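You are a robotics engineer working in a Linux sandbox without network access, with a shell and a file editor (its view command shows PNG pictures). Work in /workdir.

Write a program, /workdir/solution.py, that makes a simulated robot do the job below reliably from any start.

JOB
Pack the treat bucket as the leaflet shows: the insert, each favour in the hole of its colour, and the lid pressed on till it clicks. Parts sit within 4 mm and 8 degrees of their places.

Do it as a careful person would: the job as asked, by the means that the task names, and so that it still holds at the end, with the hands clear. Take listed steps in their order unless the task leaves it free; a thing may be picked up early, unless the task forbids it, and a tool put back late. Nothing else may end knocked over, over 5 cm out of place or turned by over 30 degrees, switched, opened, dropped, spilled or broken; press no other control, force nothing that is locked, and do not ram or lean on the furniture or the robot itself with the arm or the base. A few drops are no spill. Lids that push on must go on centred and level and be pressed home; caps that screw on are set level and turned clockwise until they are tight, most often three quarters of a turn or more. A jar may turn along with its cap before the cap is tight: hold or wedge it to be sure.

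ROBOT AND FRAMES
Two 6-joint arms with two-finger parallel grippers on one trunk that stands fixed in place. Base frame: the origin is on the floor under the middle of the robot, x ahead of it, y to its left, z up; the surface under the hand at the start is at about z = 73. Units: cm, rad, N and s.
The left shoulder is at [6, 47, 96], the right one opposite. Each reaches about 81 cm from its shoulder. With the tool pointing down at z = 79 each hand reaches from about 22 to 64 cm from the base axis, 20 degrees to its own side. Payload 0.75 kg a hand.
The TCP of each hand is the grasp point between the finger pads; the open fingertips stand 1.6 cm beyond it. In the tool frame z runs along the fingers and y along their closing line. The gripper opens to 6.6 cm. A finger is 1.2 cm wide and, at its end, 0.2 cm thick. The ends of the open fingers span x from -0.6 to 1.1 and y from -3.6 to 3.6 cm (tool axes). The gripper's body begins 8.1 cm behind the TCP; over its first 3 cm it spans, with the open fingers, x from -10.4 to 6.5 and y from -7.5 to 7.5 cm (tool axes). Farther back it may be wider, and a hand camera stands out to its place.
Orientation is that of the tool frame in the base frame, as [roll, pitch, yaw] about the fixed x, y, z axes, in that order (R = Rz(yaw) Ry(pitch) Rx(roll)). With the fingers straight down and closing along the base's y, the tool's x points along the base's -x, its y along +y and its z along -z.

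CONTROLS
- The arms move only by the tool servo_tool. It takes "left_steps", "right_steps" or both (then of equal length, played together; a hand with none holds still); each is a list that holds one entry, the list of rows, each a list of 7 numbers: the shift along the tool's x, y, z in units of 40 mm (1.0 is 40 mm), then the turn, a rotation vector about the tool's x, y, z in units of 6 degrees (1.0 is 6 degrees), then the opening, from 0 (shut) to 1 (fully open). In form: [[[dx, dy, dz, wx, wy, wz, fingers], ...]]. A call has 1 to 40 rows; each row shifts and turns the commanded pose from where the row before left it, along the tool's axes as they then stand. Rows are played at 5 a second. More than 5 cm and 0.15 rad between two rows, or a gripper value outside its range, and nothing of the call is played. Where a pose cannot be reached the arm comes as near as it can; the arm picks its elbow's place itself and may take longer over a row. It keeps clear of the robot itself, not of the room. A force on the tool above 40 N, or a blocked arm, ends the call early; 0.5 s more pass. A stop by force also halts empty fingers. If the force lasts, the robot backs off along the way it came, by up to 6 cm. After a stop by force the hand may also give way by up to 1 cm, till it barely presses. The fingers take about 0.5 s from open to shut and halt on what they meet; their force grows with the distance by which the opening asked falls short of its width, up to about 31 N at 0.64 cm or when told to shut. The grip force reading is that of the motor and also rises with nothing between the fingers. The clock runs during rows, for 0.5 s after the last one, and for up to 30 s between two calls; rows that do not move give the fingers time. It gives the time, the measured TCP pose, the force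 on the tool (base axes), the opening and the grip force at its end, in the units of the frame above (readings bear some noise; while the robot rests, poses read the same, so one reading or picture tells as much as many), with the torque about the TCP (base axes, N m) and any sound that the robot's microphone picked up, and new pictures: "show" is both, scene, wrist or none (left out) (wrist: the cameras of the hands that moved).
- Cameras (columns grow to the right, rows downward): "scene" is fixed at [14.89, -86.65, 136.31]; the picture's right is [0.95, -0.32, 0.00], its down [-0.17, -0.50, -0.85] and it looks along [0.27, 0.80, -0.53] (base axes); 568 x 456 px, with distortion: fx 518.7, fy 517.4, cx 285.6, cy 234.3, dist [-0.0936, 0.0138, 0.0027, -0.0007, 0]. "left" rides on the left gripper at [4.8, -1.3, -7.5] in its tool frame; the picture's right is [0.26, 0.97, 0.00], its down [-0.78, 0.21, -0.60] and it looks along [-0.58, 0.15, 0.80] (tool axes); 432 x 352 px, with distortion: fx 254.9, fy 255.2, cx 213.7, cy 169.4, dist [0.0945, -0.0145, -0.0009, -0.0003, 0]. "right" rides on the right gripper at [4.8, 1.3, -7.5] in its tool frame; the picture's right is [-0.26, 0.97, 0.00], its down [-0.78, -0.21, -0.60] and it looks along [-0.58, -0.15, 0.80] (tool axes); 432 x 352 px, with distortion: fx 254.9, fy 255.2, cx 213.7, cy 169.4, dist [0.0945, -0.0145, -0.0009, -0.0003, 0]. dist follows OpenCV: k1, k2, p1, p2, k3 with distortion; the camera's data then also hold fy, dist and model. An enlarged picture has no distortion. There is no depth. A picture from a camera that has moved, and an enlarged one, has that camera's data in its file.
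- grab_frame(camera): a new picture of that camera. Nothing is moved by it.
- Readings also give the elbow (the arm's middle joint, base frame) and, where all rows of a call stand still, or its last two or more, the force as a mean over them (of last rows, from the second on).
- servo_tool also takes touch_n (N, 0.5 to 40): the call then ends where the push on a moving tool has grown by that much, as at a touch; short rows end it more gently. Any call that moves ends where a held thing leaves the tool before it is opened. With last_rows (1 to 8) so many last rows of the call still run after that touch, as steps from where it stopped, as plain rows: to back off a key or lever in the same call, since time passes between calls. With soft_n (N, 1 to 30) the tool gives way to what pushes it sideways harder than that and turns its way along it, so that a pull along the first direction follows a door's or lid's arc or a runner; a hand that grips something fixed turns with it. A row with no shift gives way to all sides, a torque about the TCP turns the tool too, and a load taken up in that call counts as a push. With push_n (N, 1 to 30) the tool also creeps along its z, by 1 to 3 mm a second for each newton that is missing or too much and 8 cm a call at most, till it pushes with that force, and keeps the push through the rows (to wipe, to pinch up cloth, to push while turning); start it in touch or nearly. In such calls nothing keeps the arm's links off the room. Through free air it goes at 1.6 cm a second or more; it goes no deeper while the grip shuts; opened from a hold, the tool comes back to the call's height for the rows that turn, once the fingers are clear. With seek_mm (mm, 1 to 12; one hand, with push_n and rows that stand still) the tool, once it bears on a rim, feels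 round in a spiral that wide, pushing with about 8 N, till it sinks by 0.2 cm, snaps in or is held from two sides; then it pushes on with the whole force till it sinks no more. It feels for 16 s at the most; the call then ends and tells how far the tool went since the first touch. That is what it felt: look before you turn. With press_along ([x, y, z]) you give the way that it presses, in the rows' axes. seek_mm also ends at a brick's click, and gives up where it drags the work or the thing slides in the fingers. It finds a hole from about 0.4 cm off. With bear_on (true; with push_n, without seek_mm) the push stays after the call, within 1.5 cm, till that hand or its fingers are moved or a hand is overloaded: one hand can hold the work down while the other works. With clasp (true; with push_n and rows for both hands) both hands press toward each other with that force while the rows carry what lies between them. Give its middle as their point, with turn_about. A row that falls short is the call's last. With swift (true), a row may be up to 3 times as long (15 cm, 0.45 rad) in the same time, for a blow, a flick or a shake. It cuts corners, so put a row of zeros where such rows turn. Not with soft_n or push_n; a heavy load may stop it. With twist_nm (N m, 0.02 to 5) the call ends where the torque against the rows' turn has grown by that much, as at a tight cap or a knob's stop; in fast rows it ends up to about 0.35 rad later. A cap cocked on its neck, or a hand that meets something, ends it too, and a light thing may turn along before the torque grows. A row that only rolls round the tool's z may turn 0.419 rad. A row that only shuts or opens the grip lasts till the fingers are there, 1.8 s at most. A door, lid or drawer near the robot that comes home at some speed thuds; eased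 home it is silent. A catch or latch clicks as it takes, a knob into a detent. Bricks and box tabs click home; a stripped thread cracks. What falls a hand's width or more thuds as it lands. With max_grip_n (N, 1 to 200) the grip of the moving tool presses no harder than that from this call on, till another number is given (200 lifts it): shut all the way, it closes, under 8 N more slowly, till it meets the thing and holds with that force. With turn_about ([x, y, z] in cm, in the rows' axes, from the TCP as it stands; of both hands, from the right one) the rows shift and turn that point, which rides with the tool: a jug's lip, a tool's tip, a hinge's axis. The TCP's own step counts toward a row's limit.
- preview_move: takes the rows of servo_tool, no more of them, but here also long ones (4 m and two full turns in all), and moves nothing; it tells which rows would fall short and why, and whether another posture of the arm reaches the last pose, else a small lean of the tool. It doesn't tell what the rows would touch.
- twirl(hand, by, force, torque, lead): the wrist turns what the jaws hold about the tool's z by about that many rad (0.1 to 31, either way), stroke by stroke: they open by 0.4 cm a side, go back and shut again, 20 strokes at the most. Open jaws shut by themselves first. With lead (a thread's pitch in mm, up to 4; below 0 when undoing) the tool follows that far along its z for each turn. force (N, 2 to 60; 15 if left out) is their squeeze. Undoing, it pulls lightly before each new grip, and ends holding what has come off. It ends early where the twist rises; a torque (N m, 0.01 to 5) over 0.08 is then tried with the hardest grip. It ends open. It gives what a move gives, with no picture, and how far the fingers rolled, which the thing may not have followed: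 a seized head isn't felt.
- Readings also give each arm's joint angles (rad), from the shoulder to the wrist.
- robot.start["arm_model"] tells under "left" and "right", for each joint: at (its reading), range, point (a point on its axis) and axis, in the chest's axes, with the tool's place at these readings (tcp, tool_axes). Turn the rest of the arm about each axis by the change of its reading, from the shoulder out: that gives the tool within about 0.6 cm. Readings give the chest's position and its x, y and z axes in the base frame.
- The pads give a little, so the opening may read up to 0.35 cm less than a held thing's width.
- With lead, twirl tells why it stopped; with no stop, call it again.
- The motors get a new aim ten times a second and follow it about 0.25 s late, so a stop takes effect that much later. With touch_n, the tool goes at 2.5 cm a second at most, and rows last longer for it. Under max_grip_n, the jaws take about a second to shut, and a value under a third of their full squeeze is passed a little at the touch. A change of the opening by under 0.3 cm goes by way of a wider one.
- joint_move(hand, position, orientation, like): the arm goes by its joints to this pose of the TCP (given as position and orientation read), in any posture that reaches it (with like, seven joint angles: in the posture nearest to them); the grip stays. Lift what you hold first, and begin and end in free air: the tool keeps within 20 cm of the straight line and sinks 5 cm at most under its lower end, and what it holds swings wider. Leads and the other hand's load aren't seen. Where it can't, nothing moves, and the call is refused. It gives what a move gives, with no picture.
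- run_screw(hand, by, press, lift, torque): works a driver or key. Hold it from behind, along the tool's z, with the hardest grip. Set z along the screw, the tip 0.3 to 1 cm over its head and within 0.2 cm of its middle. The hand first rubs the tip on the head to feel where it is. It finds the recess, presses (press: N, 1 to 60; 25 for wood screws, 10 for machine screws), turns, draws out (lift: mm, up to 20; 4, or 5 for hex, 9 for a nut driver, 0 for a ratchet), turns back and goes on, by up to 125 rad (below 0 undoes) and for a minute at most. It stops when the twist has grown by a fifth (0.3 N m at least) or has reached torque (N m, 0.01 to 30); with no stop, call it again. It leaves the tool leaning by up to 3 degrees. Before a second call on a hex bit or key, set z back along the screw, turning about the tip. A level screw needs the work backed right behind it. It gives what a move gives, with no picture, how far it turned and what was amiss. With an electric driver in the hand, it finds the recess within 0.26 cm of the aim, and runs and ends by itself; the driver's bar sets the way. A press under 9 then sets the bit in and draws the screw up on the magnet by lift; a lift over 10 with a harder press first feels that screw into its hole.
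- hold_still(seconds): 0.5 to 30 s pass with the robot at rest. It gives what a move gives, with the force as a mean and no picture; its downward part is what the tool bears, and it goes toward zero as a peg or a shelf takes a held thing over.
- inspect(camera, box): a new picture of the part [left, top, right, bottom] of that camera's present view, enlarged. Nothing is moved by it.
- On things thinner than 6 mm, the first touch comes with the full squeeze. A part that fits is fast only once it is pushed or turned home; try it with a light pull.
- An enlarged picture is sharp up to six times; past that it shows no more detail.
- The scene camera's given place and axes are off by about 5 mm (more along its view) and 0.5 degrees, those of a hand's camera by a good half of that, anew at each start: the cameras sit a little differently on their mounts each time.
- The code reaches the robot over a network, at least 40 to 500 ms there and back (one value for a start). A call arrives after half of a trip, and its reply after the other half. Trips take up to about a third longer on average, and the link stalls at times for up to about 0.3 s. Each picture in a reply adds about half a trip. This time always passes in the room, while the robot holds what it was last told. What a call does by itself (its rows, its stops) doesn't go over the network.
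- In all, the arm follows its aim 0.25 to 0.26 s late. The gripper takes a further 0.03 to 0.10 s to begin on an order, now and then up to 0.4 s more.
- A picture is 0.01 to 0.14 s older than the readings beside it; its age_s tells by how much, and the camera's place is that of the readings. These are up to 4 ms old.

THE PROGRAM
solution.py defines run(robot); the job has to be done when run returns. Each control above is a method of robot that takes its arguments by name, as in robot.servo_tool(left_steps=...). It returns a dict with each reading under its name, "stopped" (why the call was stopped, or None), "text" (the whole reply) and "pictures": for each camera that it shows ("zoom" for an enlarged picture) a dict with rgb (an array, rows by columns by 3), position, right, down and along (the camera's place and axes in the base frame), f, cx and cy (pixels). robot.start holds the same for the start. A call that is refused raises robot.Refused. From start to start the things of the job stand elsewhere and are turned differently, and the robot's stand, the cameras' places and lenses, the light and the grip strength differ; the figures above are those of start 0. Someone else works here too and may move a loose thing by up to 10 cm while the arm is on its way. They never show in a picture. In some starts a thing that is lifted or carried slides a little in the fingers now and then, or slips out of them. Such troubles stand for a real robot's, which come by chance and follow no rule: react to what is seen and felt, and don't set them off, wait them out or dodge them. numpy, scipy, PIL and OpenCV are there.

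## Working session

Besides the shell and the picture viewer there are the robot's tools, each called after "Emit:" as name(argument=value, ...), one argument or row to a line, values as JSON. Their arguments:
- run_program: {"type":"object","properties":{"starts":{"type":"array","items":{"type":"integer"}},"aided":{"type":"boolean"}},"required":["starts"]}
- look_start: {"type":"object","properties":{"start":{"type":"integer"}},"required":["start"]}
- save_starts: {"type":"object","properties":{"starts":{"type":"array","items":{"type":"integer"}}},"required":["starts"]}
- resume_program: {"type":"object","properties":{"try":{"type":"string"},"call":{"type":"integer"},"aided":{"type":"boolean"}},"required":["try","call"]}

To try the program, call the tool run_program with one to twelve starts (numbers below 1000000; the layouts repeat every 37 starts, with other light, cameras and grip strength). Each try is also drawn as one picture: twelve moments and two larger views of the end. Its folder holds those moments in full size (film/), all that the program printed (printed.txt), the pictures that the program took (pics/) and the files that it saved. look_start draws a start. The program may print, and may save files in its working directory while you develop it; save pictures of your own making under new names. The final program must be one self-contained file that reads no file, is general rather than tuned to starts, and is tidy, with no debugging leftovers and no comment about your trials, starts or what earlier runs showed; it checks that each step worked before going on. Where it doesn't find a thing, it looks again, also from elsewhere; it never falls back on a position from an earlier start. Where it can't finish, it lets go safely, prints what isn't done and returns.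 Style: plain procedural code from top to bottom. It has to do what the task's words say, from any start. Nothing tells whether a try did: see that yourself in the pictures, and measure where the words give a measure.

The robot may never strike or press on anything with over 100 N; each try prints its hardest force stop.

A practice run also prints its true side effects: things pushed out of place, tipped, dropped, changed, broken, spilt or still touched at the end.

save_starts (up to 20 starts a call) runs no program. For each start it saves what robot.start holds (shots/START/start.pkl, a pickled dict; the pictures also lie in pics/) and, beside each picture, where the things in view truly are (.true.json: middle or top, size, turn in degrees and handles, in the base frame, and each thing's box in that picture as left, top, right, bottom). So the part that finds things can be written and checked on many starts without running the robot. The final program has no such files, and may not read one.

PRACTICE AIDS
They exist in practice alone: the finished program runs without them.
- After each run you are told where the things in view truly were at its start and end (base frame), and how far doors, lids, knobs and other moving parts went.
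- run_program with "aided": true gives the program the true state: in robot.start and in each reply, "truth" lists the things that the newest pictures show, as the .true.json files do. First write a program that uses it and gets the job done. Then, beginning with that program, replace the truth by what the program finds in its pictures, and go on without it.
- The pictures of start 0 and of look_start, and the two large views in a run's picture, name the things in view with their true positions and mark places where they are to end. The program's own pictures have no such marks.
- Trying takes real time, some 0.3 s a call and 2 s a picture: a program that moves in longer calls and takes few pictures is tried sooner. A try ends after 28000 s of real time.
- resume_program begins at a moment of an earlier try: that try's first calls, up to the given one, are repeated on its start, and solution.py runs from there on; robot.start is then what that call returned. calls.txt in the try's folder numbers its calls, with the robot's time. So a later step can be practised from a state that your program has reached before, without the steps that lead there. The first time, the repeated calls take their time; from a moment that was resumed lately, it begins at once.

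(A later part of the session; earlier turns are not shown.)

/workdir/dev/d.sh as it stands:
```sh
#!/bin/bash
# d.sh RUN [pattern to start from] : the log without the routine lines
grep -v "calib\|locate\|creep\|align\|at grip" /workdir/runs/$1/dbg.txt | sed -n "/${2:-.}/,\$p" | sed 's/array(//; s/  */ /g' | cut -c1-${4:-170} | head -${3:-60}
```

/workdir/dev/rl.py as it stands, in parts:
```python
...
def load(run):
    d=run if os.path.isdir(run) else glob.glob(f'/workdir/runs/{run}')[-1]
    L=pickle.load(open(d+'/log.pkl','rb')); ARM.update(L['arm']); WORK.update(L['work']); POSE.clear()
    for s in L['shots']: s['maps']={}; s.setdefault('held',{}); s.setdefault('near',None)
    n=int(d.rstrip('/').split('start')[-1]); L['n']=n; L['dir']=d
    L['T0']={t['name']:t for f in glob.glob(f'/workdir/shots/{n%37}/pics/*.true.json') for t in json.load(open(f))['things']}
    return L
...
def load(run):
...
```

Emit:
run_program(
  starts=[0,5,9,2,14,27],
  aided=true,
)

```text
start 0: the program ran to its end; ended at 782 s after 514 calls; force stops 0; side effects: none; picture: runs/012_start0/film.png
truly, at the start (base frame, cm): treat bucket middle [38.1, -13.7, 81.1], turned -103.0 degrees; card insert middle [38.7, 13.1, 79.9], turned 176.0 degrees; bubble tube middle [51.7, 2.7, 79.8], turned -91.0 degrees; sweet tube middle [43.9, 27.4, 79.3], turned -140.0 degrees; crayon box middle [59.3, 13.8, 79.1], turned -108.0 degrees; jelly bean box middle [51.8, 8.5, 79.5], turned -91.0 degrees; glow stick middle [52.0, 20.1, 80.0], turned -91.0 degrees; bucket lid middle [43.1, -36.6, 75.8], turned 103.0 degrees; bucket kit board middle [49.0, -12.5, 73.4], turned -91.0 degrees; winding peg middle [46.5, 62.2, 76.1], turned -90.0 degrees; winding peg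 middle [46.5, 57.8, 76.1], turned -90.0 degrees; leaflet middle [67.3, -12.8, 87.2], turned -91.0 degrees; favour holder middle [51.9, 14.6, 74.5], turned -91.0 degrees
truly, at the end (base frame, cm): treat bucket middle [38.2, -13.6, 81.1], turned -102.0 degrees; card insert middle [38.3, -13.5, 80.8], turned 151.0 degrees; bubble tube middle [37.7, -9.0, 80.7], turned 127.0 degrees; sweet tube middle [33.8, -12.7, 80.4], turned 118.0 degrees; crayon box middle [36.0, -17.6, 80.2], turned 151.0 degrees; jelly bean box middle [41.5, -16.8, 80.4], turned -47.0 degrees; glow stick middle [42.5, -11.6, 80.9], turned 22.0 degrees; bucket lid middle [38.2, -13.6, 89.4], turned 133.0 degrees; winding peg middle [46.5, 57.8, 76.1], turned -90.0 degrees; winding peg middle [51.0, 57.8, 76.1], turned -90.0 degrees; spool spindle middle [55.5, 57.8, 79.0], turned -90.0 degrees; crank handle middle [55.5, 62.2, 77.3], turned -90.0 degrees

start 5: the program ran to its end; ended at 781 s after 468 calls; force stops 0; side effects: none; picture: runs/012_start5/film.png
truly, at the start (base frame, cm): treat bucket middle [39.0, -14.5, 81.1], turned -90.0 degrees; card insert middle [34.5, 7.0, 79.9], turned -65.0 degrees; bubble tube middle [49.5, 0.8, 79.8], turned -90.0 degrees; sweet tube middle [58.7, 21.6, 79.3], turned -80.0 degrees; crayon box middle [31.4, 19.8, 79.1], turned -12.0 degrees; jelly bean box middle [49.5, 6.6, 79.5], turned -90.0 degrees; glow stick middle [49.5, 18.2, 80.0], turned -90.0 degrees; bucket lid middle [34.4, -36.1, 75.8], turned 16.0 degrees; favour holder middle [49.5, 12.6, 74.5], turned -90.0 degrees; bucket kit board middle [47.0, -14.5, 73.4], turned -90.0 degrees
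truly, at the end (base frame, cm): treat bucket middle [39.1, -14.5, 81.1], turned -90.0 degrees; card insert middle [39.1, -14.5, 80.8], turned -90.0 degrees; bubble tube middle [23.9, -11.4, 75.0], turned -64.0 degrees; sweet tube middle [40.5, -18.8, 80.4], turned -77.0 degrees; crayon box middle [43.7, -14.4, 80.2], turned 90.0 degrees; jelly bean box middle [49.6, 6.6, 79.5], turned -90.0 degrees; glow stick middle [49.5, 18.2, 80.0], turned -90.0 degrees; bucket lid middle [34.4, -36.1, 75.8], turned 16.0 degrees; winding peg middle [46.5, 57.8, 76.1], turned -90.0 degrees; winding peg middle [46.5, 62.2, 76.1], turned -90.0 degrees; winding peg middle [51.0, 57.8, 76.1], turned -90.0 degrees; winding peg middle [51.0, 62.2, 76.1], turned -90.0 degrees; spool spindle middle [55.5, 57.8, 79.0], turned -90.0 degrees; crank handle middle [55.5, 62.2, 77.3], turned -90.0 degrees
failed bubble tube

start 9: the program ran to its end; ended at 819 s after 547 calls; force stops 0; side effects: none; picture: runs/012_start9/film.png
truly, at the start (base frame, cm): treat bucket middle [40.1, -16.5, 81.1], turned 96.0 degrees; card insert middle [36.3, 4.8, 79.9], turned 45.0 degrees; bubble tube middle [52.1, 2.0, 79.8], turned -89.0 degrees; sweet tube middle [44.5, 29.2, 79.3], turned -128.0 degrees; crayon box middle [57.8, 20.9, 79.1], turned 36.0 degrees; jelly bean box middle [52.1, 7.8, 79.5], turned -89.0 degrees; glow stick middle [52.0, 19.4, 80.0], turned -89.0 degrees; bucket lid middle [44.7, -40.2, 75.8], turned 6.0 degrees; bucket kit board middle [49.8, -13.4, 73.4], turned -89.0 degrees; favour holder middle [52.0, 13.8, 74.5], turned -89.0 degrees; leaflet middle [68.1, -13.2, 87.2], turned -89.0 degrees
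truly, at the end (base frame, cm): treat bucket middle [40.6, -16.3, 81.1], turned 99.0 degrees; card insert middle [40.7, -16.2, 80.8], turned 34.0 degrees; bubble tube middle [45.0, -17.9, 80.7], turned -5.0 degrees; sweet tube middle [43.5, -12.6, 80.4], turned -153.0 degrees; crayon box middle [38.3, -12.4, 80.2], turned 34.0 degrees; jelly bean box middle [36.2, -17.5, 80.4], turned 16.0 degrees; glow stick middle [40.5, -20.9, 80.9], turned -92.0 degrees; bucket lid middle [40.6, -16.3, 89.4], turned -54.0 degrees; ball of twine middle [33.0, -62.9, 76.6], turned -74.0 degrees; winding peg middle [46.5, 57.8, 76.1], turned -90.0 degrees; winding peg middle [46.5, 62.2, 76.1], turned -90.0 degrees; winding peg middle [51.0, 57.8, 76.1], turned -90.0 degrees; cauldron shade middle [47.5, -62.5, 74.6], turned -90.0 degrees; winding peg middle [51.0, 62.2, 76.1], turned -90.0 degrees; spool spindle middle [55.5, 57.8, 79.0], turned -90.0 degrees; crank handle middle [55.5, 62.2, 77.3], turned -90.0 degrees

start 2: the program ran to its end; ended at 750 s after 429 calls; force stops 1, the hardest at 52 N; side effects: none; picture: runs/012_start2/film.png
truly, at the start (base frame, cm): treat bucket middle [43.1, -18.9, 81.1], turned -90.0 degrees; card insert middle [38.8, 2.6, 79.9], turned -65.0 degrees; bubble tube middle [53.7, -3.7, 79.8], turned -90.0 degrees; sweet tube middle [52.9, 31.3, 74.5], turned -178.0 degrees; crayon box middle [61.7, 23.7, 79.1], turned -62.0 degrees; jelly bean box middle [53.8, 2.1, 79.5], turned -90.0 degrees; glow stick middle [53.9, 13.7, 80.0], turned -90.0 degrees; bucket lid middle [38.9, -41.3, 75.8], turned 110.0 degrees; favour holder middle [53.8, 8.2, 74.5], turned -90.0 degrees; bucket kit board middle [51.1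, -19.0, 73.4], turned -90.0 degrees
truly, at the end (base frame, cm): treat bucket middle [43.2, -18.8, 81.1], turned -91.0 degrees; card insert middle [43.2, -18.8, 80.8], turned 104.0 degrees; bubble tube middle [46.2, -15.2, 80.7], turned -87.0 degrees; sweet tube middle [40.8, -15.0, 80.4], turned -53.0 degrees; crayon box middle [38.7, -20.1, 80.2], turned -76.0 degrees; jelly bean box middle [53.8, 2.1, 79.5], turned -90.0 degrees; glow stick middle [52.5, 14.5, 79.9], turned -92.0 degrees; bucket lid middle [38.9, -41.3, 75.8], turned 110.0 degrees; winding peg middle [46.5, 52.8, 76.1], turned -90.0 degrees; winding peg middle [46.5, 57.2, 76.1], turned -90.0 degrees; winding peg middle [51.0, 52.8, 76.1], turned -90.0 degrees; winding peg middle [51.0, 57.2, 76.1], turned -90.0 degrees; spool spindle middle [55.5, 52.8, 79.0], turned -90.0 degrees; crank handle middle [55.5, 57.2, 77.3], turned -90.0 degrees; ball of twine middle [37.6, -70.5, 76.6], turned -83.0 degrees; cauldron shade middle [47.5, -67.5, 74.6], turned -90.0 degrees
failed glow stick

start 14: the program ran to its end; ended at 892 s after 703 calls; force stops 0; side effects: none; picture: runs/012_start14/film.png
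truly, at the start (base frame, cm): treat bucket middle [42.8, -22.7, 81.1], turned 88.0 degrees; card insert middle [37.1, -1.9, 79.9], turned 67.0 degrees; bubble tube middle [54.5, -4.2, 79.8], turned -90.0 degrees; sweet tube middle [60.7, 21.0, 79.3], turned -24.0 degrees; crayon box middle [49.8, 31.4, 74.8], turned 0.0 degrees; jelly bean box middle [54.5, 1.6, 79.5], turned -90.0 degrees; glow stick middle [54.5, 13.2, 80.0], turned -90.0 degrees; bucket lid middle [45.0, -45.7, 75.8], turned 94.0 degrees; bucket kit board middle [52.0, -19.5, 73.4], turned -90.0 degrees; winding peg middle [56.0, 57.2, 76.1], turned -90.0 degrees; winding peg middle [56.0, 52.8, 76.1], turned -90.0 degrees; favour holder middle [54.5, 7.7, 74.5], turned -90.0 degrees; crank handle middle [60.5, 57.2, 77.3], turned -90.0 degrees; leaflet middle [70.4, -19.5, 87.2], turned -90.0 degrees
truly, at the end (base frame, cm): treat bucket middle [43.2, -22.5, 81.1], turned 88.0 degrees; card insert middle [43.2, -22.5, 80.8], turned 44.0 degrees; bubble tube middle [47.7, -23.4, 80.7], turned 39.0 degrees; sweet tube middle [45.4, -18.6, 80.4], turned 129.0 degrees; crayon box middle [39.9, -19.2, 80.2], turned 44.0 degrees; jelly bean box middle [39.1, -24.6, 80.4], turned -154.0 degrees; glow stick middle [43.7, -27.1, 80.9], turned -81.0 degrees; bucket lid middle [43.2, -22.5, 89.4], turned 124.0 degrees; winding peg middle [56.0, 57.2, 76.1], turned -90.0 degrees; crank handle middle [60.5, 57.2, 77.3], turned -90.0 degrees

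start 27: the program ran to its end; ended at 604 s after 475 calls; force stops 2, the hardest at 40 N; side effects: none; picture: runs/012_start27/film.png
truly, at the start (base frame, cm): treat bucket middle [33.4, -3.6, 81.1], turned 99.0 degrees; card insert middle [34.2, 19.8, 79.9], turned -165.0 degrees; bubble tube middle [49.5, 10.8, 79.8], turned -90.0 degrees; sweet tube middle [41.9, 45.6, 74.4], turned 179.0 degrees; crayon box middle [50.3, 45.3, 73.8], turned 4.0 degrees; jelly bean box middle [49.5, 16.6, 79.5], turned -90.0 degrees; glow stick middle [49.5, 28.2, 80.0], turned -90.0 degrees; bucket lid middle [39.9, -29.5, 75.8], turned 77.0 degrees; bucket kit board middle [47.0, -4.5, 73.4], turned -90.0 degrees; leaflet middle [65.4, -4.5, 87.2], turned -90.0 degrees; favour holder middle [49.5, 22.6, 74.5], turned -90.0 degrees; winding peg middle [46.5, 67.8, 76.1], turned -90.0 degrees; winding peg middle [51.0, 67.8, 76.1], turned -90.0 degrees; spool spindle middle [55.5, 67.8, 79.0], turned -90.0 degrees
truly, at the end (base frame, cm): treat bucket middle [33.6, -3.4, 81.1], turned 103.0 degrees; card insert middle [32.0, 2.9, 94.3], turned 166.0 degrees; bubble tube middle [49.5, 10.8, 79.8], turned -90.0 degrees; sweet tube middle [41.9, 45.6, 74.4], turned 179.0 degrees; crayon box middle [50.3, 45.3, 73.8], turned 4.0 degrees; jelly bean box middle [49.5, 16.6, 79.5], turned -90.0 degrees; glow stick middle [49.5, 28.2, 80.0], turned -90.0 degrees; bucket lid middle [39.9, -29.5, 75.8], turned 77.0 degrees; ball of twine middle [31.3, -55.9, 76.6], turned -111.0 degrees; cauldron shade middle [47.5, -52.5, 74.6], turned -90.0 degrees; pumpkin shade middle [46.5, -59.8, 74.9], turned -70.0 degrees; bucket kit board middle [47.0,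 -4.5, 73.4], turned -90.0 degrees; leaflet middle [65.4, -4.5, 87.2], turned -90.0 degrees; ghost shade middle [55.0, -52.7, 75.2], turned -60.0 degrees; favour holder middle [49.5, 22.6, 74.5], turned -90.0 degrees; cauldron shade middle [54.0, -59.9, 74.6], turned -90.0 degrees
failed insert
```

```bash
cd /workdir && export OMP_NUM_THREADS=1; sed -n '/CHOOSE lid/,$p' runs/012_start0/dbg.txt | grep -v "^[a-z]" | sed 's/  */ /g' | cut -c1-130 | tail -32; python - <<'E'
import sys; sys.path.insert(0,'dev')
from rl import *
for n in (0,9,14):
    L=load('012_start%d'%n)
    for i,(nm,k,r) in enumerate(L['calls']):
        ex=[l for l in r['text'].split('\n') if not l.startswith(('time','left','right','chest')) and nm!='inspect']
        if ex: print(n,i+1,k.get('push_n'),ex,r['stopped'],[x for x in r if x not in L['calls'][1][2]])
E
```

```text
[472 726s] CHOOSE lid 1.78 right True (array([ 39.1 , -13.71, 87.6 ]), 0)
[475 733s] sight right lid 100 [ 0.11 0.14 -0.07] [-1.34 0.03 0. ] [0.85]
[477 735s] watch left 101 [ 0.04 -0.33 0.02] 1.00
[479 737s] sight right lid 102 [ 0.08 -0.13 0.18] [0.23 0.23 0. ] [0.78]
[483 742s] at grip [-0.08 0. 0.03 -0. -0. 0. ]
[484 744s] gripped lid 2.04 2.05 [-0.14 -0.01 -0.04 -0. -0. 0. ]
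[487 750s] watch left 103 [-0.12 -0.37 0.06] 0.73
[488 750s] aim bucket [ 0.01 -0.03 0.03] [-0.03 0.09 -0. ] 1.00 [0.1 0.09 0.02]
[488 750s] load lid [104] [-0. 0.04 0.03] [-0.2 -0.2 -0. ] 0.70 [0.09 0.02 0.09]
[490 752s] aim bucket [-0.02 0.02 0.01] [ 0.01 0.1 -0. ] 0.75 [0.1 0.09 0.02]
[490 752s] load lid [105] [ 0. 0.01 -0.01] [ 0.08 -0.02 -0. ] 0.68 [0.09 0.02 0.1 ]
[491 753s] creep [ 0.01 -0.01 1.9 ] [ 0.11 -0.08 -0.07] 0.60 [-1.6 -1.2 0.4]
[492 754s] creep [-0.02 -0. 1.75] [ 0.16 0.17 -0.08] 0.60 [-0.6 0.4 2.3]
[493 754s] creep [0.03 0. 1.57] [ 0.19 0.06 -0.07] 0.60 [0.9 1.1 3.4]
[494 755s] creep [0.01 0.01 1.38] [ 0.15 0.23 -0.06] 0.60 [-1.8 -1.2 2.6]
[495 756s] creep [-0.03 -0.01 1.28] [ 0.15 0.23 -0.06] 0.60 [0.1 0.5 1.6]
[496 757s] creep [ 0.04 -0.01 1.07] [0.14 0.23 0.07] 0.60 [-0.4 0.1 3.1]
[497 758s] creep [ 0.03 -0.04 0.96] [0.14 0.23 0.07] 0.60 [0.3 0.5 2.4]
[498 759s] creep [-0.07 0.06 0.73] [ 0.44 0.24 -0.04] 0.60 [0.3 0.9 3.3]
[499 760s] creep [-0.06 0.02 0.68] [ 0.41 0.12 -0.03] 0.50 [-0.1 0.9 2.6]
[500 760s] creep [-0.04 0.02 0.46] [ 0.41 0.12 -0.02] 0.60 [0.1 0.1 3.3]
[501 761s] creep [-0.01 0.03 0.37] [ 0.41 0.12 -0.02] 0.60 [0. 1.1 3.1]
[502 762s] creep [0.02 0.04 0.16] [ 0.41 0.12 -0.01] 0.60 [0.1 0. 3.1]
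[503 763s] creep [-0.03 0.01 0. ] [ 0.39 0.23 -0. ] 0.60 [1.4 1.6 3.9]
[504 764s] creep [ 0.02 0. -0.01] [0.31 0.09 0.01] 0.47 [0.4 0.7 5.5]
[506 766s] press 8 [ 0.06 0.06 -0.08] [ 0.29 -0.27 0.03] 8.2]
[507 768s] SOUND heard snap
[507 768s] press 15 [ 0.06 0.06 -0.16] [ 0.36 -0.55 0.05] mean force: [-0.34, 0.08, 16.21]
[508 770s] press 22 [ 0.13 0.11 -0.17] [ 0.5 -1.1 -0.04] 
[509 773s] press 30 [ 0.25 0.22 -0.27] [ 0.55 -1.74 -0. ] t_mean force: [-3.56, -3.34, 30.89]
[513 777s] sight right lid 107 [-0.15 -0.21 0.02] [ 0.12 1.59 -0. ] [0.61]
0 507 15 ['heard: snap'] None ['left_mean force', 'right_mean force', "right joints allow a turn about the tool's z of", 'heard']
9 97 None ["stopped in row 4 (left hand): the force on the tool changed by as much as was asked; the commanded pose now lies on the row's line, as far along as the tool got"] stopped in row 4 (left hand): the force on the tool changed by as much as was asked; the commanded pose now lies on the row's line, as far along as the tool got ['stopped in row 4 (left hand)']
9 240 None ["stopped in row 4 (left hand): the force on the tool changed by as much as was asked; the commanded pose now lies on the row's line, as far along as the tool got"] stopped in row 4 (left hand): the force on the tool changed by as much as was asked; the commanded pose now lies on the row's line, as far along as the tool got ['stopped in row 4 (left hand)']
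9 246 None ["stopped in row 3 (left hand): the force on the tool changed by as much as was asked; the commanded pose now lies on the row's line, as far along as the tool got"] stopped in row 3 (left hand): the force on the tool changed by as much as was asked; the commanded pose now lies on the row's line, as far along as the tool got ['stopped in row 3 (left hand)']
9 540 15 ['heard: snap'] None ['left_mean force', 'right_mean force', "right joints allow a turn about the tool's z of", 'heard']
14 696 15 ['heard: snap'] None ['left_mean force', 'right_mean force', "right joints allow a turn about the tool's z of", 'heard']
```

```bash
cd /workdir && dev/d.sh 012_start27 "CHOOSE" 30 130; echo; dev/d.sh 012_start2 "CHOOSE glow" 22 130; echo; dev/d.sh 012_start5 "CHOOSE bubble" 32 130; grep -c BLOCKED runs/012_*/dbg.txt
```

```text
[52 151s] CHOOSE insert 0.35 left True ([33.56, -3.83, 74.8 ]), 5)
[56 163s] sight left insert 21 [ 0.02 -0.01 -0.03] [ 0.33 0.01 -0.03] [0.9]
[58 165s] watch right 22 [ 0.01 -0.29 0.03] 0.99
[60 167s] sight left insert 23 [ 0.03 -0.02 -0. ] [0.05 0.22 0.41] [0.92]
[66 175s] gripped insert 2.08 2.20 [-0.16 -0. 0.05 0. 0. -0.01]
[69 180s] watch right 24 [-0.02 -0.23 0.06] 0.68
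[70 180s] load insert [25] [-0.03 -0.06 0.02] [-0.34 -0.26 -0.31] 0.99 [0.06 0.05 0.02]
[76 186s] PUT FAILED 2.08
[78 187s] watch right 26 [-0.02 -0.13 0.14] 0.68
[79 187s] load insert [27] [ 0. -0.01 0. ] [ 0.02 -0.05 0.01] 0.98 [0.06 0.05 0.02]
[85 193s] PUT FAILED 2.08
[87 194s] watch right 28 [ 0.01 -0.14 0.14] 0.66
[88 194s] load insert [29] [0. 0. 0.] [0.06 0.07 0.06] 0.99 [0.06 0.05 0.02]
[94 200s] PUT FAILED 2.08
[96 203s] watch right 30 [-0.01 -0.21 0.09] 0.91
[98 205s] load insert [31] [ 0. -0.01 -0. ] [-0.03 -0.11 -0.06] 0.94 [0.05 0.04 0.02]
[104 211s] landed [ 0.04 0.09 -0.05] [-0.64 0.71 -0.09]
[107 216s] CHOOSE insert 0.35 left True ([33.56, -3.83, 74.8 ]), 5)
[110 221s] sight left insert 32 [ 0.16 -0.07 0.02] [ 0.93 -0.66 0.42] [0.91]
[112 223s] watch right 33 [ 0. -0.2 0.08] 0.98
[114 224s] sight left insert 34 [0. 0. 0.] [ 0. -0. -0.] [0.03]
[118 230s] CHOOSE insert 0.34 left True ([33.56, -3.83, 74.8 ]), 5)
[121 235s] sight left insert 37 [ 0.02 -0.08 0. ] [-0.38 -0.25 -0.04] [0.95]
[123 237s] watch right 38 [-0.04 -0.2 0.08] 0.98
[125 238s] sight left insert 39 [ 0.02 -0.04 -0.02] [ 0.1 -0.01 0.07] [0.94]
[132 247s] gripped insert 2.08 2.20 [ 0.09 -0.08 0.16 -0. 0. -0. ]
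[135 253s] watch right 40 [ 0.07 -0.15 0.12] 0.68
[136 253s] load insert [41] [-0.06 -0.02 0. ] [-0.29 0.09 -0.06] 0.97 [0.04 0.04 0.02]
[142 258s] PUT FAILED 2.08
[144 259s] watch right 42 [ 0.06 -0.14 0.12] 0.68

[407 701s] CHOOSE glow stick 5.78 left False ([34.08, -4.86, 73.9 ]), 10)
[411 712s] sight left glow stick 91 [ 0.4 -0.09 0.02] [ 0.12 -0.05 0. ] [0.16]
[428 744s] CHOOSE glow stick inf None False None

[235 482s] CHOOSE bubble tube 5.27 right True ([ 34.75, -17.5 , 74.92]), -15)
[238 494s] sight right bubble tube 59 [0.08 0. 0.18] [-0.12 0.17 -0. ] [0.72]
[240 499s] watch left 60 [-0.38 0.42 0.01] 0.87
[242 501s] sight right bubble tube 61 [0.06 0.07 0.18] [-0.03 0.05 -0. ] [0.93]
[248 512s] gripped bubble tube 2.06 2.20 [ 0.23 -0.01 -0.72 -0. 0. 0. ]
[251 522s] watch left 62 [-0.37 0.61 0.05] 0.88
[253 525s] aim insert [ 0.01 -0.03 -0.07] [0. 0.15 0.1 ] 0.62 [0.08 0.08 0.11]
[253 525s] load bubble tube [63] [ 0.04 0.19 -0.2 ] [-0.64 -0.69 -0. ] 0.75 [0.02 0.02 0.06]
[258 530s] aim insert [ 0.01 -0.03 -0.08] [-0.06 -0.03 0.01] 0.90 [0.07 0.08 0.08]
[258 530s] load bubble tube [64, 65] [-0.1 0.05 -0.05] [ 0.16 -0.65 -0. ] 0.75 [0.01 0.01 0.06]
[273 547s] BLOCKED 66
[278 551s] aim insert [0.01 0.03 0.03] [-0.09 0.08 -0.05] 0.92 [0.07 0.08 0.08]
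[278 551s] load bubble tube [67, 68] [-0.15 0.1 -0.04] [ 0.16 -1.1 -0. ] 0.76 [0.02 0.01 0.05]
[291 567s] BLOCKED 69
[296 571s] aim insert [ 0.03 -0.01 0.03] [-0.07 0. -0.02] 0.90 [0.07 0.08 0.09]
[296 571s] load bubble tube [70, 71] [-0.23 0.07 -0.02] [ 0.59 -1.27 0. ] 0.74 [0.02 0.01 0.06]
[310 587s] BLOCKED 72
[314 590s] aim insert [-0.05 0. -0.01] [-0.06 -0. -0.02] 0.94 [0.07 0.08 0.08]
[314 590s] load bubble tube [73, 74] [-0.16 0.14 -0.09] [ 0.04 -1.42 -0. ] 0.61 [0.02 0.01 0.06]
[328 606s] BLOCKED 75
[332 609s] aim insert [-0. -0.01 -0.04] [-0.09 0.08 0.02] 0.90 [0.07 0.08 0.08]
[332 609s] load bubble tube [76, 77] [-0.28 0.14 -0.13] [ 0.58 -1.98 0. ] 0.57 [0.02 0.02 0.06]
[348 628s] BLOCKED 78
[348 628s] PUT FAILED 2.06
[350 631s] watch left 79 [-0.41 0.74 0.1 ] 0.84
[352 634s] aim insert [-0.02 0.01 0.12] [ 0.04 -0.06 0.61] 0.68 [0.08 0.08 0.12]
[352 634s] load bubble tube [80] [ 0.13 -0.07 -0. ] [0.13 0.48 0. ] 0.68 [0.02 0.02 0.07]
[355 636s] aim insert [ 0.03 -0.03 0.01] [-0.07 0.2 -0.64] 0.86 [0.08 0.08 0.11]
[355 636s] load bubble tube [81, 82] [-0.25 0.09 0.05] [ 0.11 -1.15 0. ] 0.63 [0.01 0.01 0.06]
[365 648s] BLOCKED 83
[369 651s] aim insert [-0.04 -0.02 -0.01] [-0.09 0.18 0.08] 0.86 [0.07 0.08 0.11]
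[369 651s] load bubble tube [84, 85] [-0.31 0.07 0.07] [ 0.2 -1.64 -0. ] 0.61 [0.01 0.01 0.05]
runs/012_start0/dbg.txt:0
runs/012_start14/dbg.txt:13
runs/012_start2/dbg.txt:0
runs/012_start27/dbg.txt:0
runs/012_start5/dbg.txt:10
runs/012_start9/dbg.txt:1
```

```bash
cd /workdir; ls; wc -l src/*.py dev/*.py; cat build.sh; cat src/10_model.py src/20_motion.py
```

```text
__pycache__
build.sh
dev
out
pics
runs
shots
solution.py
src
start0
   178 src/10_model.py
   152 src/20_motion.py
   200 src/30_vision.py
   165 src/35_find.py
   188 src/40_plan.py
   167 src/45_choose.py
   267 src/50_main.py
    62 dev/base0.py
    19 dev/err1.py
    45 dev/err2.py
    24 dev/exp1.py
    56 dev/exp2.py
    25 dev/exp3.py
    14 dev/exp4.py
    25 dev/fake.py
    88 dev/fit1.py
    40 dev/grip.py
    23 dev/lib.py
    40 dev/logwrap.py
    15 dev/mont.py
    12 dev/moves.py
    14 dev/ov.py
    14 dev/recal.py
    29 dev/rl.py
    19 dev/t1.py
    14 dev/t10.py
    23 dev/t11.py
    29 dev/t12.py
    13 dev/t13.py
    34 dev/t14.py
     6 dev/t2.py
    41 dev/t3.py
     7 dev/t4.py
     7 dev/t5.py
    30 dev/t6.py
    31 dev/t7.py
     6 dev/t8.py
    43 dev/t9.py
    14 dev/tab.py
    24 dev/unwrap.py
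    11 dev/v.py
  2214 total
#!/bin/bash
cd /workdir && cat src/*.py "$@" dev/logwrap.py > solution.py && python -m py_compile solution.py && wc -l solution.py
"""Pack the treat bucket: the insert, the five favours, then the lid.

Both arms first calibrate their joints and cameras on the insert. Things are found in the hand cameras' pictures by
colour and measured by fitting their edges. A thing that no single hand can take to its place is set down in between.
Poses are 4 x 4 matrices in the base frame, in cm. A thing's origin is the middle of its foot, with z up its length.
"""
import itertools

import cv2
import numpy as np
from scipy.optimize import least_squares
from scipy.spatial.transform import Rotation

# The arms.
HANDS = ("left", "right")
SIDE = {"left": -1.0, "right": 1.0}
UPPER_ARM, FOREARM, WRIST_TO_TCP, ELBOW_OFFSET = 30.594, 30.0, 20.0, 0.1974
FULL_OPENING = 6.6
SAG, FRICTION = np.array([0, -2, -8, 0, 0, 0]) / 1000, np.array([3, 4, 8, 5, 4.5, 4]) / 1000      # per joint, in rad
CAMERA = np.array([4.82, 1.28, -7.47])     # of the right hand, in the tool frame
# Sections of a finger: z, then its range in x, then its range in y beyond half the opening.
FINGER = np.array([[1.6, -0.3, 0.9, 0.0, 0.2], [0.0, -0.8, 1.3, 0.1, 1.0], [-2.0, -1.7, 1.7, 0.3, 2.0],
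                   [-4.5, -2.6, 2.8, 0.45, 2.65], [-7.2, -2.0, 2.0, 0.7, 2.7]])

# Balls (x, y, z, radius) that cover the gripper's body: rail, camera, side mount and wrist.
BODY = np.array([[x, y, -8.6, 1.6] for x in (-1.3, 1.3) for y in np.linspace(-6.3, 6.3, 7)]
                + [[5.1, -1.3, -7.9, 1.4], [5.1, 1.3, -7.9, 1.4], [4.0, 0, -10.5, 2.2], [-9.2, 0, -11.2, 3.3],
                   [-5.5, 0, -11.2, 3.0], [-1.3, 0, -11, 3.6], [0, 0, -15, 3.8], [0, 0, -19, 3.8], [0, 0, -23, 3.8]])

# The kit. Favours are in the leaflet's order; holes are counted anticlockwise round the insert.
FAVOURS = {
    "crayon box": dict(size=(1.65, 3.55, 10.4), round=False, colour="blue", hole=0),
    "sweet tube": dict(size=(2.9, 2.9, 10.8), round=True, colour="yellow", hole=4),
    "bubble tube": dict(size=(2.2, 2.2, 11.4), round=True, colour="purple", hole=3),
    "glow stick": dict(size=(1.6, 1.6, 11.8), round=True, colour="green", hole=2),
    "jelly bean box": dict(size=(2.15, 2.15, 10.8), round=False, colour="red", hole=1),
}
HOLE_CIRCLE, RING_WIDTH, DISC_HEIGHT = 4.61, 0.55, 5.45
RIM_RADIUS, RIM_HEIGHT, FLOOR_RADIUS = 8.7, 14.4, 6.9
# The upright parts of each thing, as (size, round). The last one is the part to grip.
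PARTS = {name: [(favour["size"], favour["round"])] for name, favour in FAVOURS.items()}
PARTS.update(insert=[((14.8, 14.8, DISC_HEIGHT), True), ((2.2, 2.2, 12.0), True)],
             lid=[((18.2, 18.2, 0.9), True), ((2.05, 2.05, 3.7), True)],
             bucket=[((2 * RIM_RADIUS, 2 * RIM_RADIUS, RIM_HEIGHT), True)],
             holder=[((7.0, 28.7, 1.2), False)])
BOARD_Z, BOARD_SIZE, LEAFLET_SIZE = 73.9, (58.0, 86.0, 0.9), (19.3, 42.0, 26.5)
CLEAR_Z = BOARD_Z + RIM_HEIGHT + 2.5     # over everything but the leaflet
BOARD_FROM_HOLDER, LEAFLET_FROM_HOLDER, LEAFLET_LEAN = (-2.5, -27.1), (15.9, -27.1), 0.42
# Hue, its tolerance, and the least saturation.
COLOURS = dict(blue=(219, 18, 0.42), red=(3, 10, 0.5), green=(108, 28, 0.3), purple=(276, 28, 0.28),
               yellow=(48, 10, 0.4), orange=(16, 11, 0.45), wood=(29, 8, 0.4), mat=(208, 35, 0.07))
DISC_COLOUR = np.array([0.238, 0.21, 0.212])
INSERT_FLOOR, BUCKET_FLOOR, LID_OVERLAP = 0.2, 0.9, 0.7

ARM = {}    # per hand: calibration, command and latest readings
POSE = {}   # per thing: where it was last seen or put
WORK = {}   # the robot, the sightings of the insert, and what is packed


# ---------------------------------------------------------------- geometry

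def turn(axis, angle):
    """Rotation about "x", "y" or "z"; an array of angles gives an array of poses."""
    angle = np.asarray(angle, float)
    i, j = {"x": (1, 2), "y": (2, 0), "z": (0, 1)}[axis]
    T = np.tile(np.eye(4), angle.shape + (1, 1))
    T[..., i, i] = T[..., j, j] = np.cos(angle)
    T[..., j, i] = np.sin(angle)
    T[..., i, j] = -np.sin(angle)
    return T


def shift(x=0.0, y=0.0, z=0.0):
    place = np.stack(np.broadcast_arrays(x, y, z), -1)
    T = np.tile(np.eye(4), place.shape[:-1] + (1, 1))
    T[..., :3, 3] = place
    return T


def frame(rotation, place):
    T = np.eye(4)
    T[:3, :3], T[:3, 3] = rotation, place
    return T


def nudge(step):
    """The pose made of a shift and a rotation vector."""
    return frame(Rotation.from_rotvec(step[3:]).as_matrix(), step[:3])


def steps_of(T):
    """The inverse of nudge."""
    return np.concatenate([T[..., :3, 3], Rotation.from_matrix(T[..., :3, :3]).as_rotvec()], -1)


def inv(T):
    return np.linalg.inv(T)


def carry(T, points):
    return points @ np.swapaxes(T[..., :3, :3], -1, -2) + T[..., None, :3, 3]


def yaw_of(T):
    return np.arctan2(T[..., 1, 0], T[..., 0, 0])


def angle_between(a, b):
    return np.arccos(np.clip(np.sum(a * b, -1), -1, 1))


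def circle(radius, z=0.0, n=48):
    a = np.arange(n) * 2 * np.pi / n
    return np.c_[radius * np.cos(a), radius * np.sin(a), np.full(n, z)]


def rectangle(a, b, z=0.0):
    return np.array([[a, -b, z], [a, b, z], [-a, b, z], [-a, -b, z]])


def mesh(*axes):
    return [grid.ravel() for grid in np.meshgrid(*axes, indexing="ij")]


def ramp(value, zero, one):
    return np.clip((value - zero) / (one - zero), 0, 1)


def chain(hand, q):
    """The tool's pose in the shoulder's frame for the six joint angles."""
    s, q = SIDE[hand], np.moveaxis(q, -1, 0)
    return (turn("z", s * q[0]) @ turn("y", q[1] + ELBOW_OFFSET) @ shift(z=UPPER_ARM) @ turn("y", q[2] - ELBOW_OFFSET)
            @ shift(z=FOREARM) @ turn("z", s * q[3]) @ turn("y", q[4]) @ turn("z", s * q[5]) @ shift(z=WRIST_TO_TCP))


def unchain(hand, T):
    """The inverse of chain, with the elbow up and the forearm rolled by less than a quarter turn."""
    s, wrist = SIDE[hand], T[..., :3, 3] - WRIST_TO_TCP * T[..., :3, 2]
    d = np.minimum(np.linalg.norm(wrist, axis=-1), UPPER_ARM + FOREARM - 1e-3)
    swing = np.arctan2(wrist[..., 1], wrist[..., 0])
    slope = np.arctan2(np.hypot(wrist[..., 0], wrist[..., 1]), wrist[..., 2])
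    upper = slope - np.arccos(np.clip((UPPER_ARM ** 2 + d * d - FOREARM ** 2) / (2 * UPPER_ARM * d), -1, 1))
    lower = slope + np.arccos(np.clip((FOREARM ** 2 + d * d - UPPER_ARM ** 2) / (2 * FOREARM * d), -1, 1))
    W = turn("y", -lower) @ turn("z", -swing) @ T
    bend = np.where(W[..., 0, 2] < 0, -1.0, 1.0)
    return np.stack([s * swing, upper - ELBOW_OFFSET, lower - upper + ELBOW_OFFSET,
                     s * np.arctan2(bend * W[..., 1, 2], bend * W[..., 0, 2]), bend * np.arccos(np.clip(W[..., 2, 2], -1, 1)),
                     s * np.arctan2(bend * W[..., 2, 1], -bend * W[..., 2, 0])], -1)


def forward(hand, q):
    return ARM[hand]["base"] @ chain(hand, q)


def inverse(hand, T):
    return unchain(hand, inv(ARM[hand]["base"]) @ T)


def stretch(hand, T):
    """How far the wrist is from the shoulder."""
    return np.linalg.norm(T[..., :3, 3] - WRIST_TO_TCP * T[..., :3, 2] - ARM[hand]["base"][:3, 3], axis=-1)


def ease(hand, T):
    """How comfortably the arm holds a pose: about the cm to spare, below zero where it cannot."""
    q, d = inverse(hand, T), stretch(hand, T)
    return np.min([UPPER_ARM + FOREARM - 0.7 - d, d - 19, 10 * (1.15 - q[..., 1]), 10 * (1.25 - abs(q[..., 3])),
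                   15 * (abs(q[..., 4]) - 0.2), 15 * (1.9 - abs(q[..., 4] - 0.18)), 20 * (2.95 - abs(q[..., 5]))], 0)


def pointing(yaw, lean=0.0):
    """The tool pointing down, leant outward along yaw, with its camera on the inner side."""
    return turn("z", yaw) @ turn("y", np.pi - np.asarray(lean))


def bearing(hand, place):
    return np.arctan2(place[1] - ARM[hand]["shoulder"][1], place[0] - ARM[hand]["shoulder"][0])


# ---------------------------------------------------------------- moving

def read_pose(reply, hand):
    """The tool's pose as read, in the shoulder's frame."""
    return frame(Rotation.from_euler("xyz", reply[hand + "_orientation"]).as_matrix(),
                 reply[hand + "_position"] - ARM[hand]["shoulder"])


def note(reply):
    for hand in HANDS:
        ARM[hand].update(q=unchain(hand, read_pose(reply, hand)), width=reply[hand + "_grip_width"])
    return reply


def set_up(robot):
    start = robot.start
    POSE.clear()
    WORK.update(robot=robot, sightings=[], stays=[], packed=[], dice=np.random.default_rng(0))
    for hand in HANDS:
        shoulder = np.add(start["arm_model"][hand]["point"][1], np.round(start["chest position"], 1))
        ARM[hand] = dict(shoulder=shoulder, base=shift(*shoulder), errors=np.zeros(18), balance=np.ones(3),
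                         lens=start["pictures"][hand], opening=FULL_OPENING, holds=None, grasp=None, adrift=True,
                         drift=np.zeros((3, 6)))
        pose, picture = read_pose(start, hand), start["pictures"][hand]
        axes = Rotation.from_matrix(np.stack([picture["right"], picture["down"], picture["along"]], 1)).as_matrix()
        ARM[hand].update(command=pose, mount=frame(pose[:3, :3].T @ axes, CAMERA * [1, SIDE[hand], 1]))
    note(start)


def lag(hand, way, q):
    """How far the command has to be ahead of each joint to move it one way (1 or -1), or to leave it unstrained (0).
    At the shoulder that grows with the leverage of the arm's weight."""
    leverage = np.sin(q[1] + ELBOW_OFFSET) + 0.6 * np.sin(q[1] + q[2])
    way = np.broadcast_to(way, 6).astype(int)
    return (SAG + FRICTION * way + ARM[hand]["drift"][way, np.arange(6)]
            + leverage * (0.009 * way - 0.014) * np.eye(6)[1])


def take_over(hand):
    """Command the pose that is read, so that the rows after it start from a known pose."""
    arm = ARM[hand]
    arm["drift"] -= arm["drift"][0]
    pose = chain(hand, arm["q"] + lag(hand, 0, arm["q"]))
    note(WORK["robot"].joint_move(hand=hand, position=(pose[:3, 3] + arm["shoulder"]).tolist(),
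                                  orientation=Rotation.from_matrix(pose[:3, :3]).as_euler("xyz").tolist(),
                                  like=np.insert(arm["q"], 2, 0).tolist()))
    arm.update(command=pose, adrift=False)


def joints(hand):
    return ARM[hand]["q"] + ARM[hand]["errors"][:6]


def tool(hand):
    """Where the tool truly is: the readings with the calibration applied."""
    return forward(hand, joints(hand))


def play(hand, poses, openings=None, **options):
    """Send the commanded pose through these poses, one row each. Tells why it was stopped, or None."""
    arm, rows = ARM[hand], []
    for i, pose in enumerate(poses):
        if openings is not None:
            arm["opening"] = openings[i]
        parts = steps_of(inv(arm["command"]) @ pose)
        n = int(max(np.linalg.norm(parts[:3]) / 4.8, np.linalg.norm(parts[3:]) / 0.145)) + 1
        for k in range(n, 0, -1):
            step = steps_of(inv(arm["command"]) @ pose) / k
            rows.append([*(step[:3] / 4).tolist(), *(np.degrees(step[3:]) / 6).tolist(),
                         float(np.clip(arm["opening"] / FULL_OPENING, 0, 1))])
            arm["command"] = arm["command"] @ nudge(step)
    for i in range(0, len(rows), 40):
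        reply = note(WORK["robot"].servo_tool(**{hand + "_steps": [rows[i:i + 40]]}, **options))
        WORK["reply"] = reply
        if reply["stopped"]:
            arm.update(command=read_pose(reply, hand), adrift=True)
            return reply["stopped"]
    return None


def follow(hand, path, **options):
    """Go through true joint angles. Friction makes each joint lag in the way it moves, so the command leads by that.
    Tells why it was stopped, or None, and the way that each joint went last."""
    arm = ARM[hand]
    lead = unchain(hand, arm["command"]) - arm["q"]
    last, way, commands = joints(hand), np.zeros(6), []
    for q in path:
        moves = abs(q - last) > 0.002
        way = np.where(moves, np.sign(q - last), way)
        last = np.where(moves | (way * (q - last) > 0), q, last)
        lead = np.where(way != 0, lag(hand, way, q), lead)
        commands.append(last - arm["errors"][:6] + lead)
    return play(hand, list(chain(hand, np.array(commands))), **options), way


def learn_lag(hand, way):
    arm = ARM[hand]
    surprise = np.clip(unchain(hand, arm["command"]) - arm["q"] - lag(hand, way, arm["q"]), -0.012, 0.012)
    arm["drift"] += abs(way) * surprise * (0.45 + 0.15 * np.outer([0, 1, -1], way))


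def glide(hand, goal, step=1.0, free=True, **options):
    """Move the tool in a straight line, by step cm a row. Tells whether it went all the way."""
    start = tool(hand)
    parts = steps_of(inv(start) @ goal)
    n = int(max(np.linalg.norm(parts[:3]) / step, np.linalg.norm(parts[3:]) / 0.05)) + 1
    stopped, way = follow(hand, inverse(hand, np.array([start @ nudge(parts * k / n) for k in range(1, n + 1)])), **options)
    if free and not stopped:
        learn_lag(hand, way)
    return not stopped


def inch(hand, change, rows=1, **options):
    """Turn the joints by a little. One that turns back first takes up most of its play. Tells whether that ran."""
    arm = ARM[hand]
    lead = unchain(hand, arm["command"]) - arm["q"]
    way = np.sign(change) * (abs(change) > 0.0004)
    least = (lag(hand, 0, arm["q"]) + lag(hand, way, arm["q"])) / 2
    lead = np.where(way * (lead - least) < 0, least, lead)
    path = arm["q"] + lead + np.outer(np.arange(1, rows + 1) / rows, change * abs(way))
    return not play(hand, list(chain(hand, path)), **options)


def settle(hand, goal, tolerance=0.12):
    """Bring the lowest point of the tool or its load to where the goal pose has it."""
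    tip = lowest_point(hand)[None]
    for _ in range(5):
        if np.linalg.norm(carry(goal, tip) - carry(tool(hand), tip)) < tolerance:
            break
        if not inch(hand, inverse(hand, goal) - joints(hand)):
            return False
    return np.linalg.norm(carry(goal, tip) - carry(tool(hand), tip)) < 0.45


def lowest_point(hand):
    """The fingertips or the foot of what they hold, in the tool frame."""
    return ARM[hand]["grasp"][:3, 3] if ARM[hand]["holds"] else np.array([0, 0, FINGER[0, 0]])


def set_opening(hand, opening, step=7.0):
    """Open or shut the fingers by step cm a row, the tool standing still."""
    arm = ARM[hand]
    n = int(abs(opening - arm["width"]) / step) + 1
    return not play(hand, [arm["command"]] * n, np.linspace(arm["width"], opening, n + 1)[1:])


def finger_corners(opening):
    """The corners of both fingers in the tool frame."""
    return np.array([[[x, side * (opening / 2 + y), z] for z, *span in FINGER for x in span[:2] for y in span[2:]]
                     for side in (1, -1)])
```

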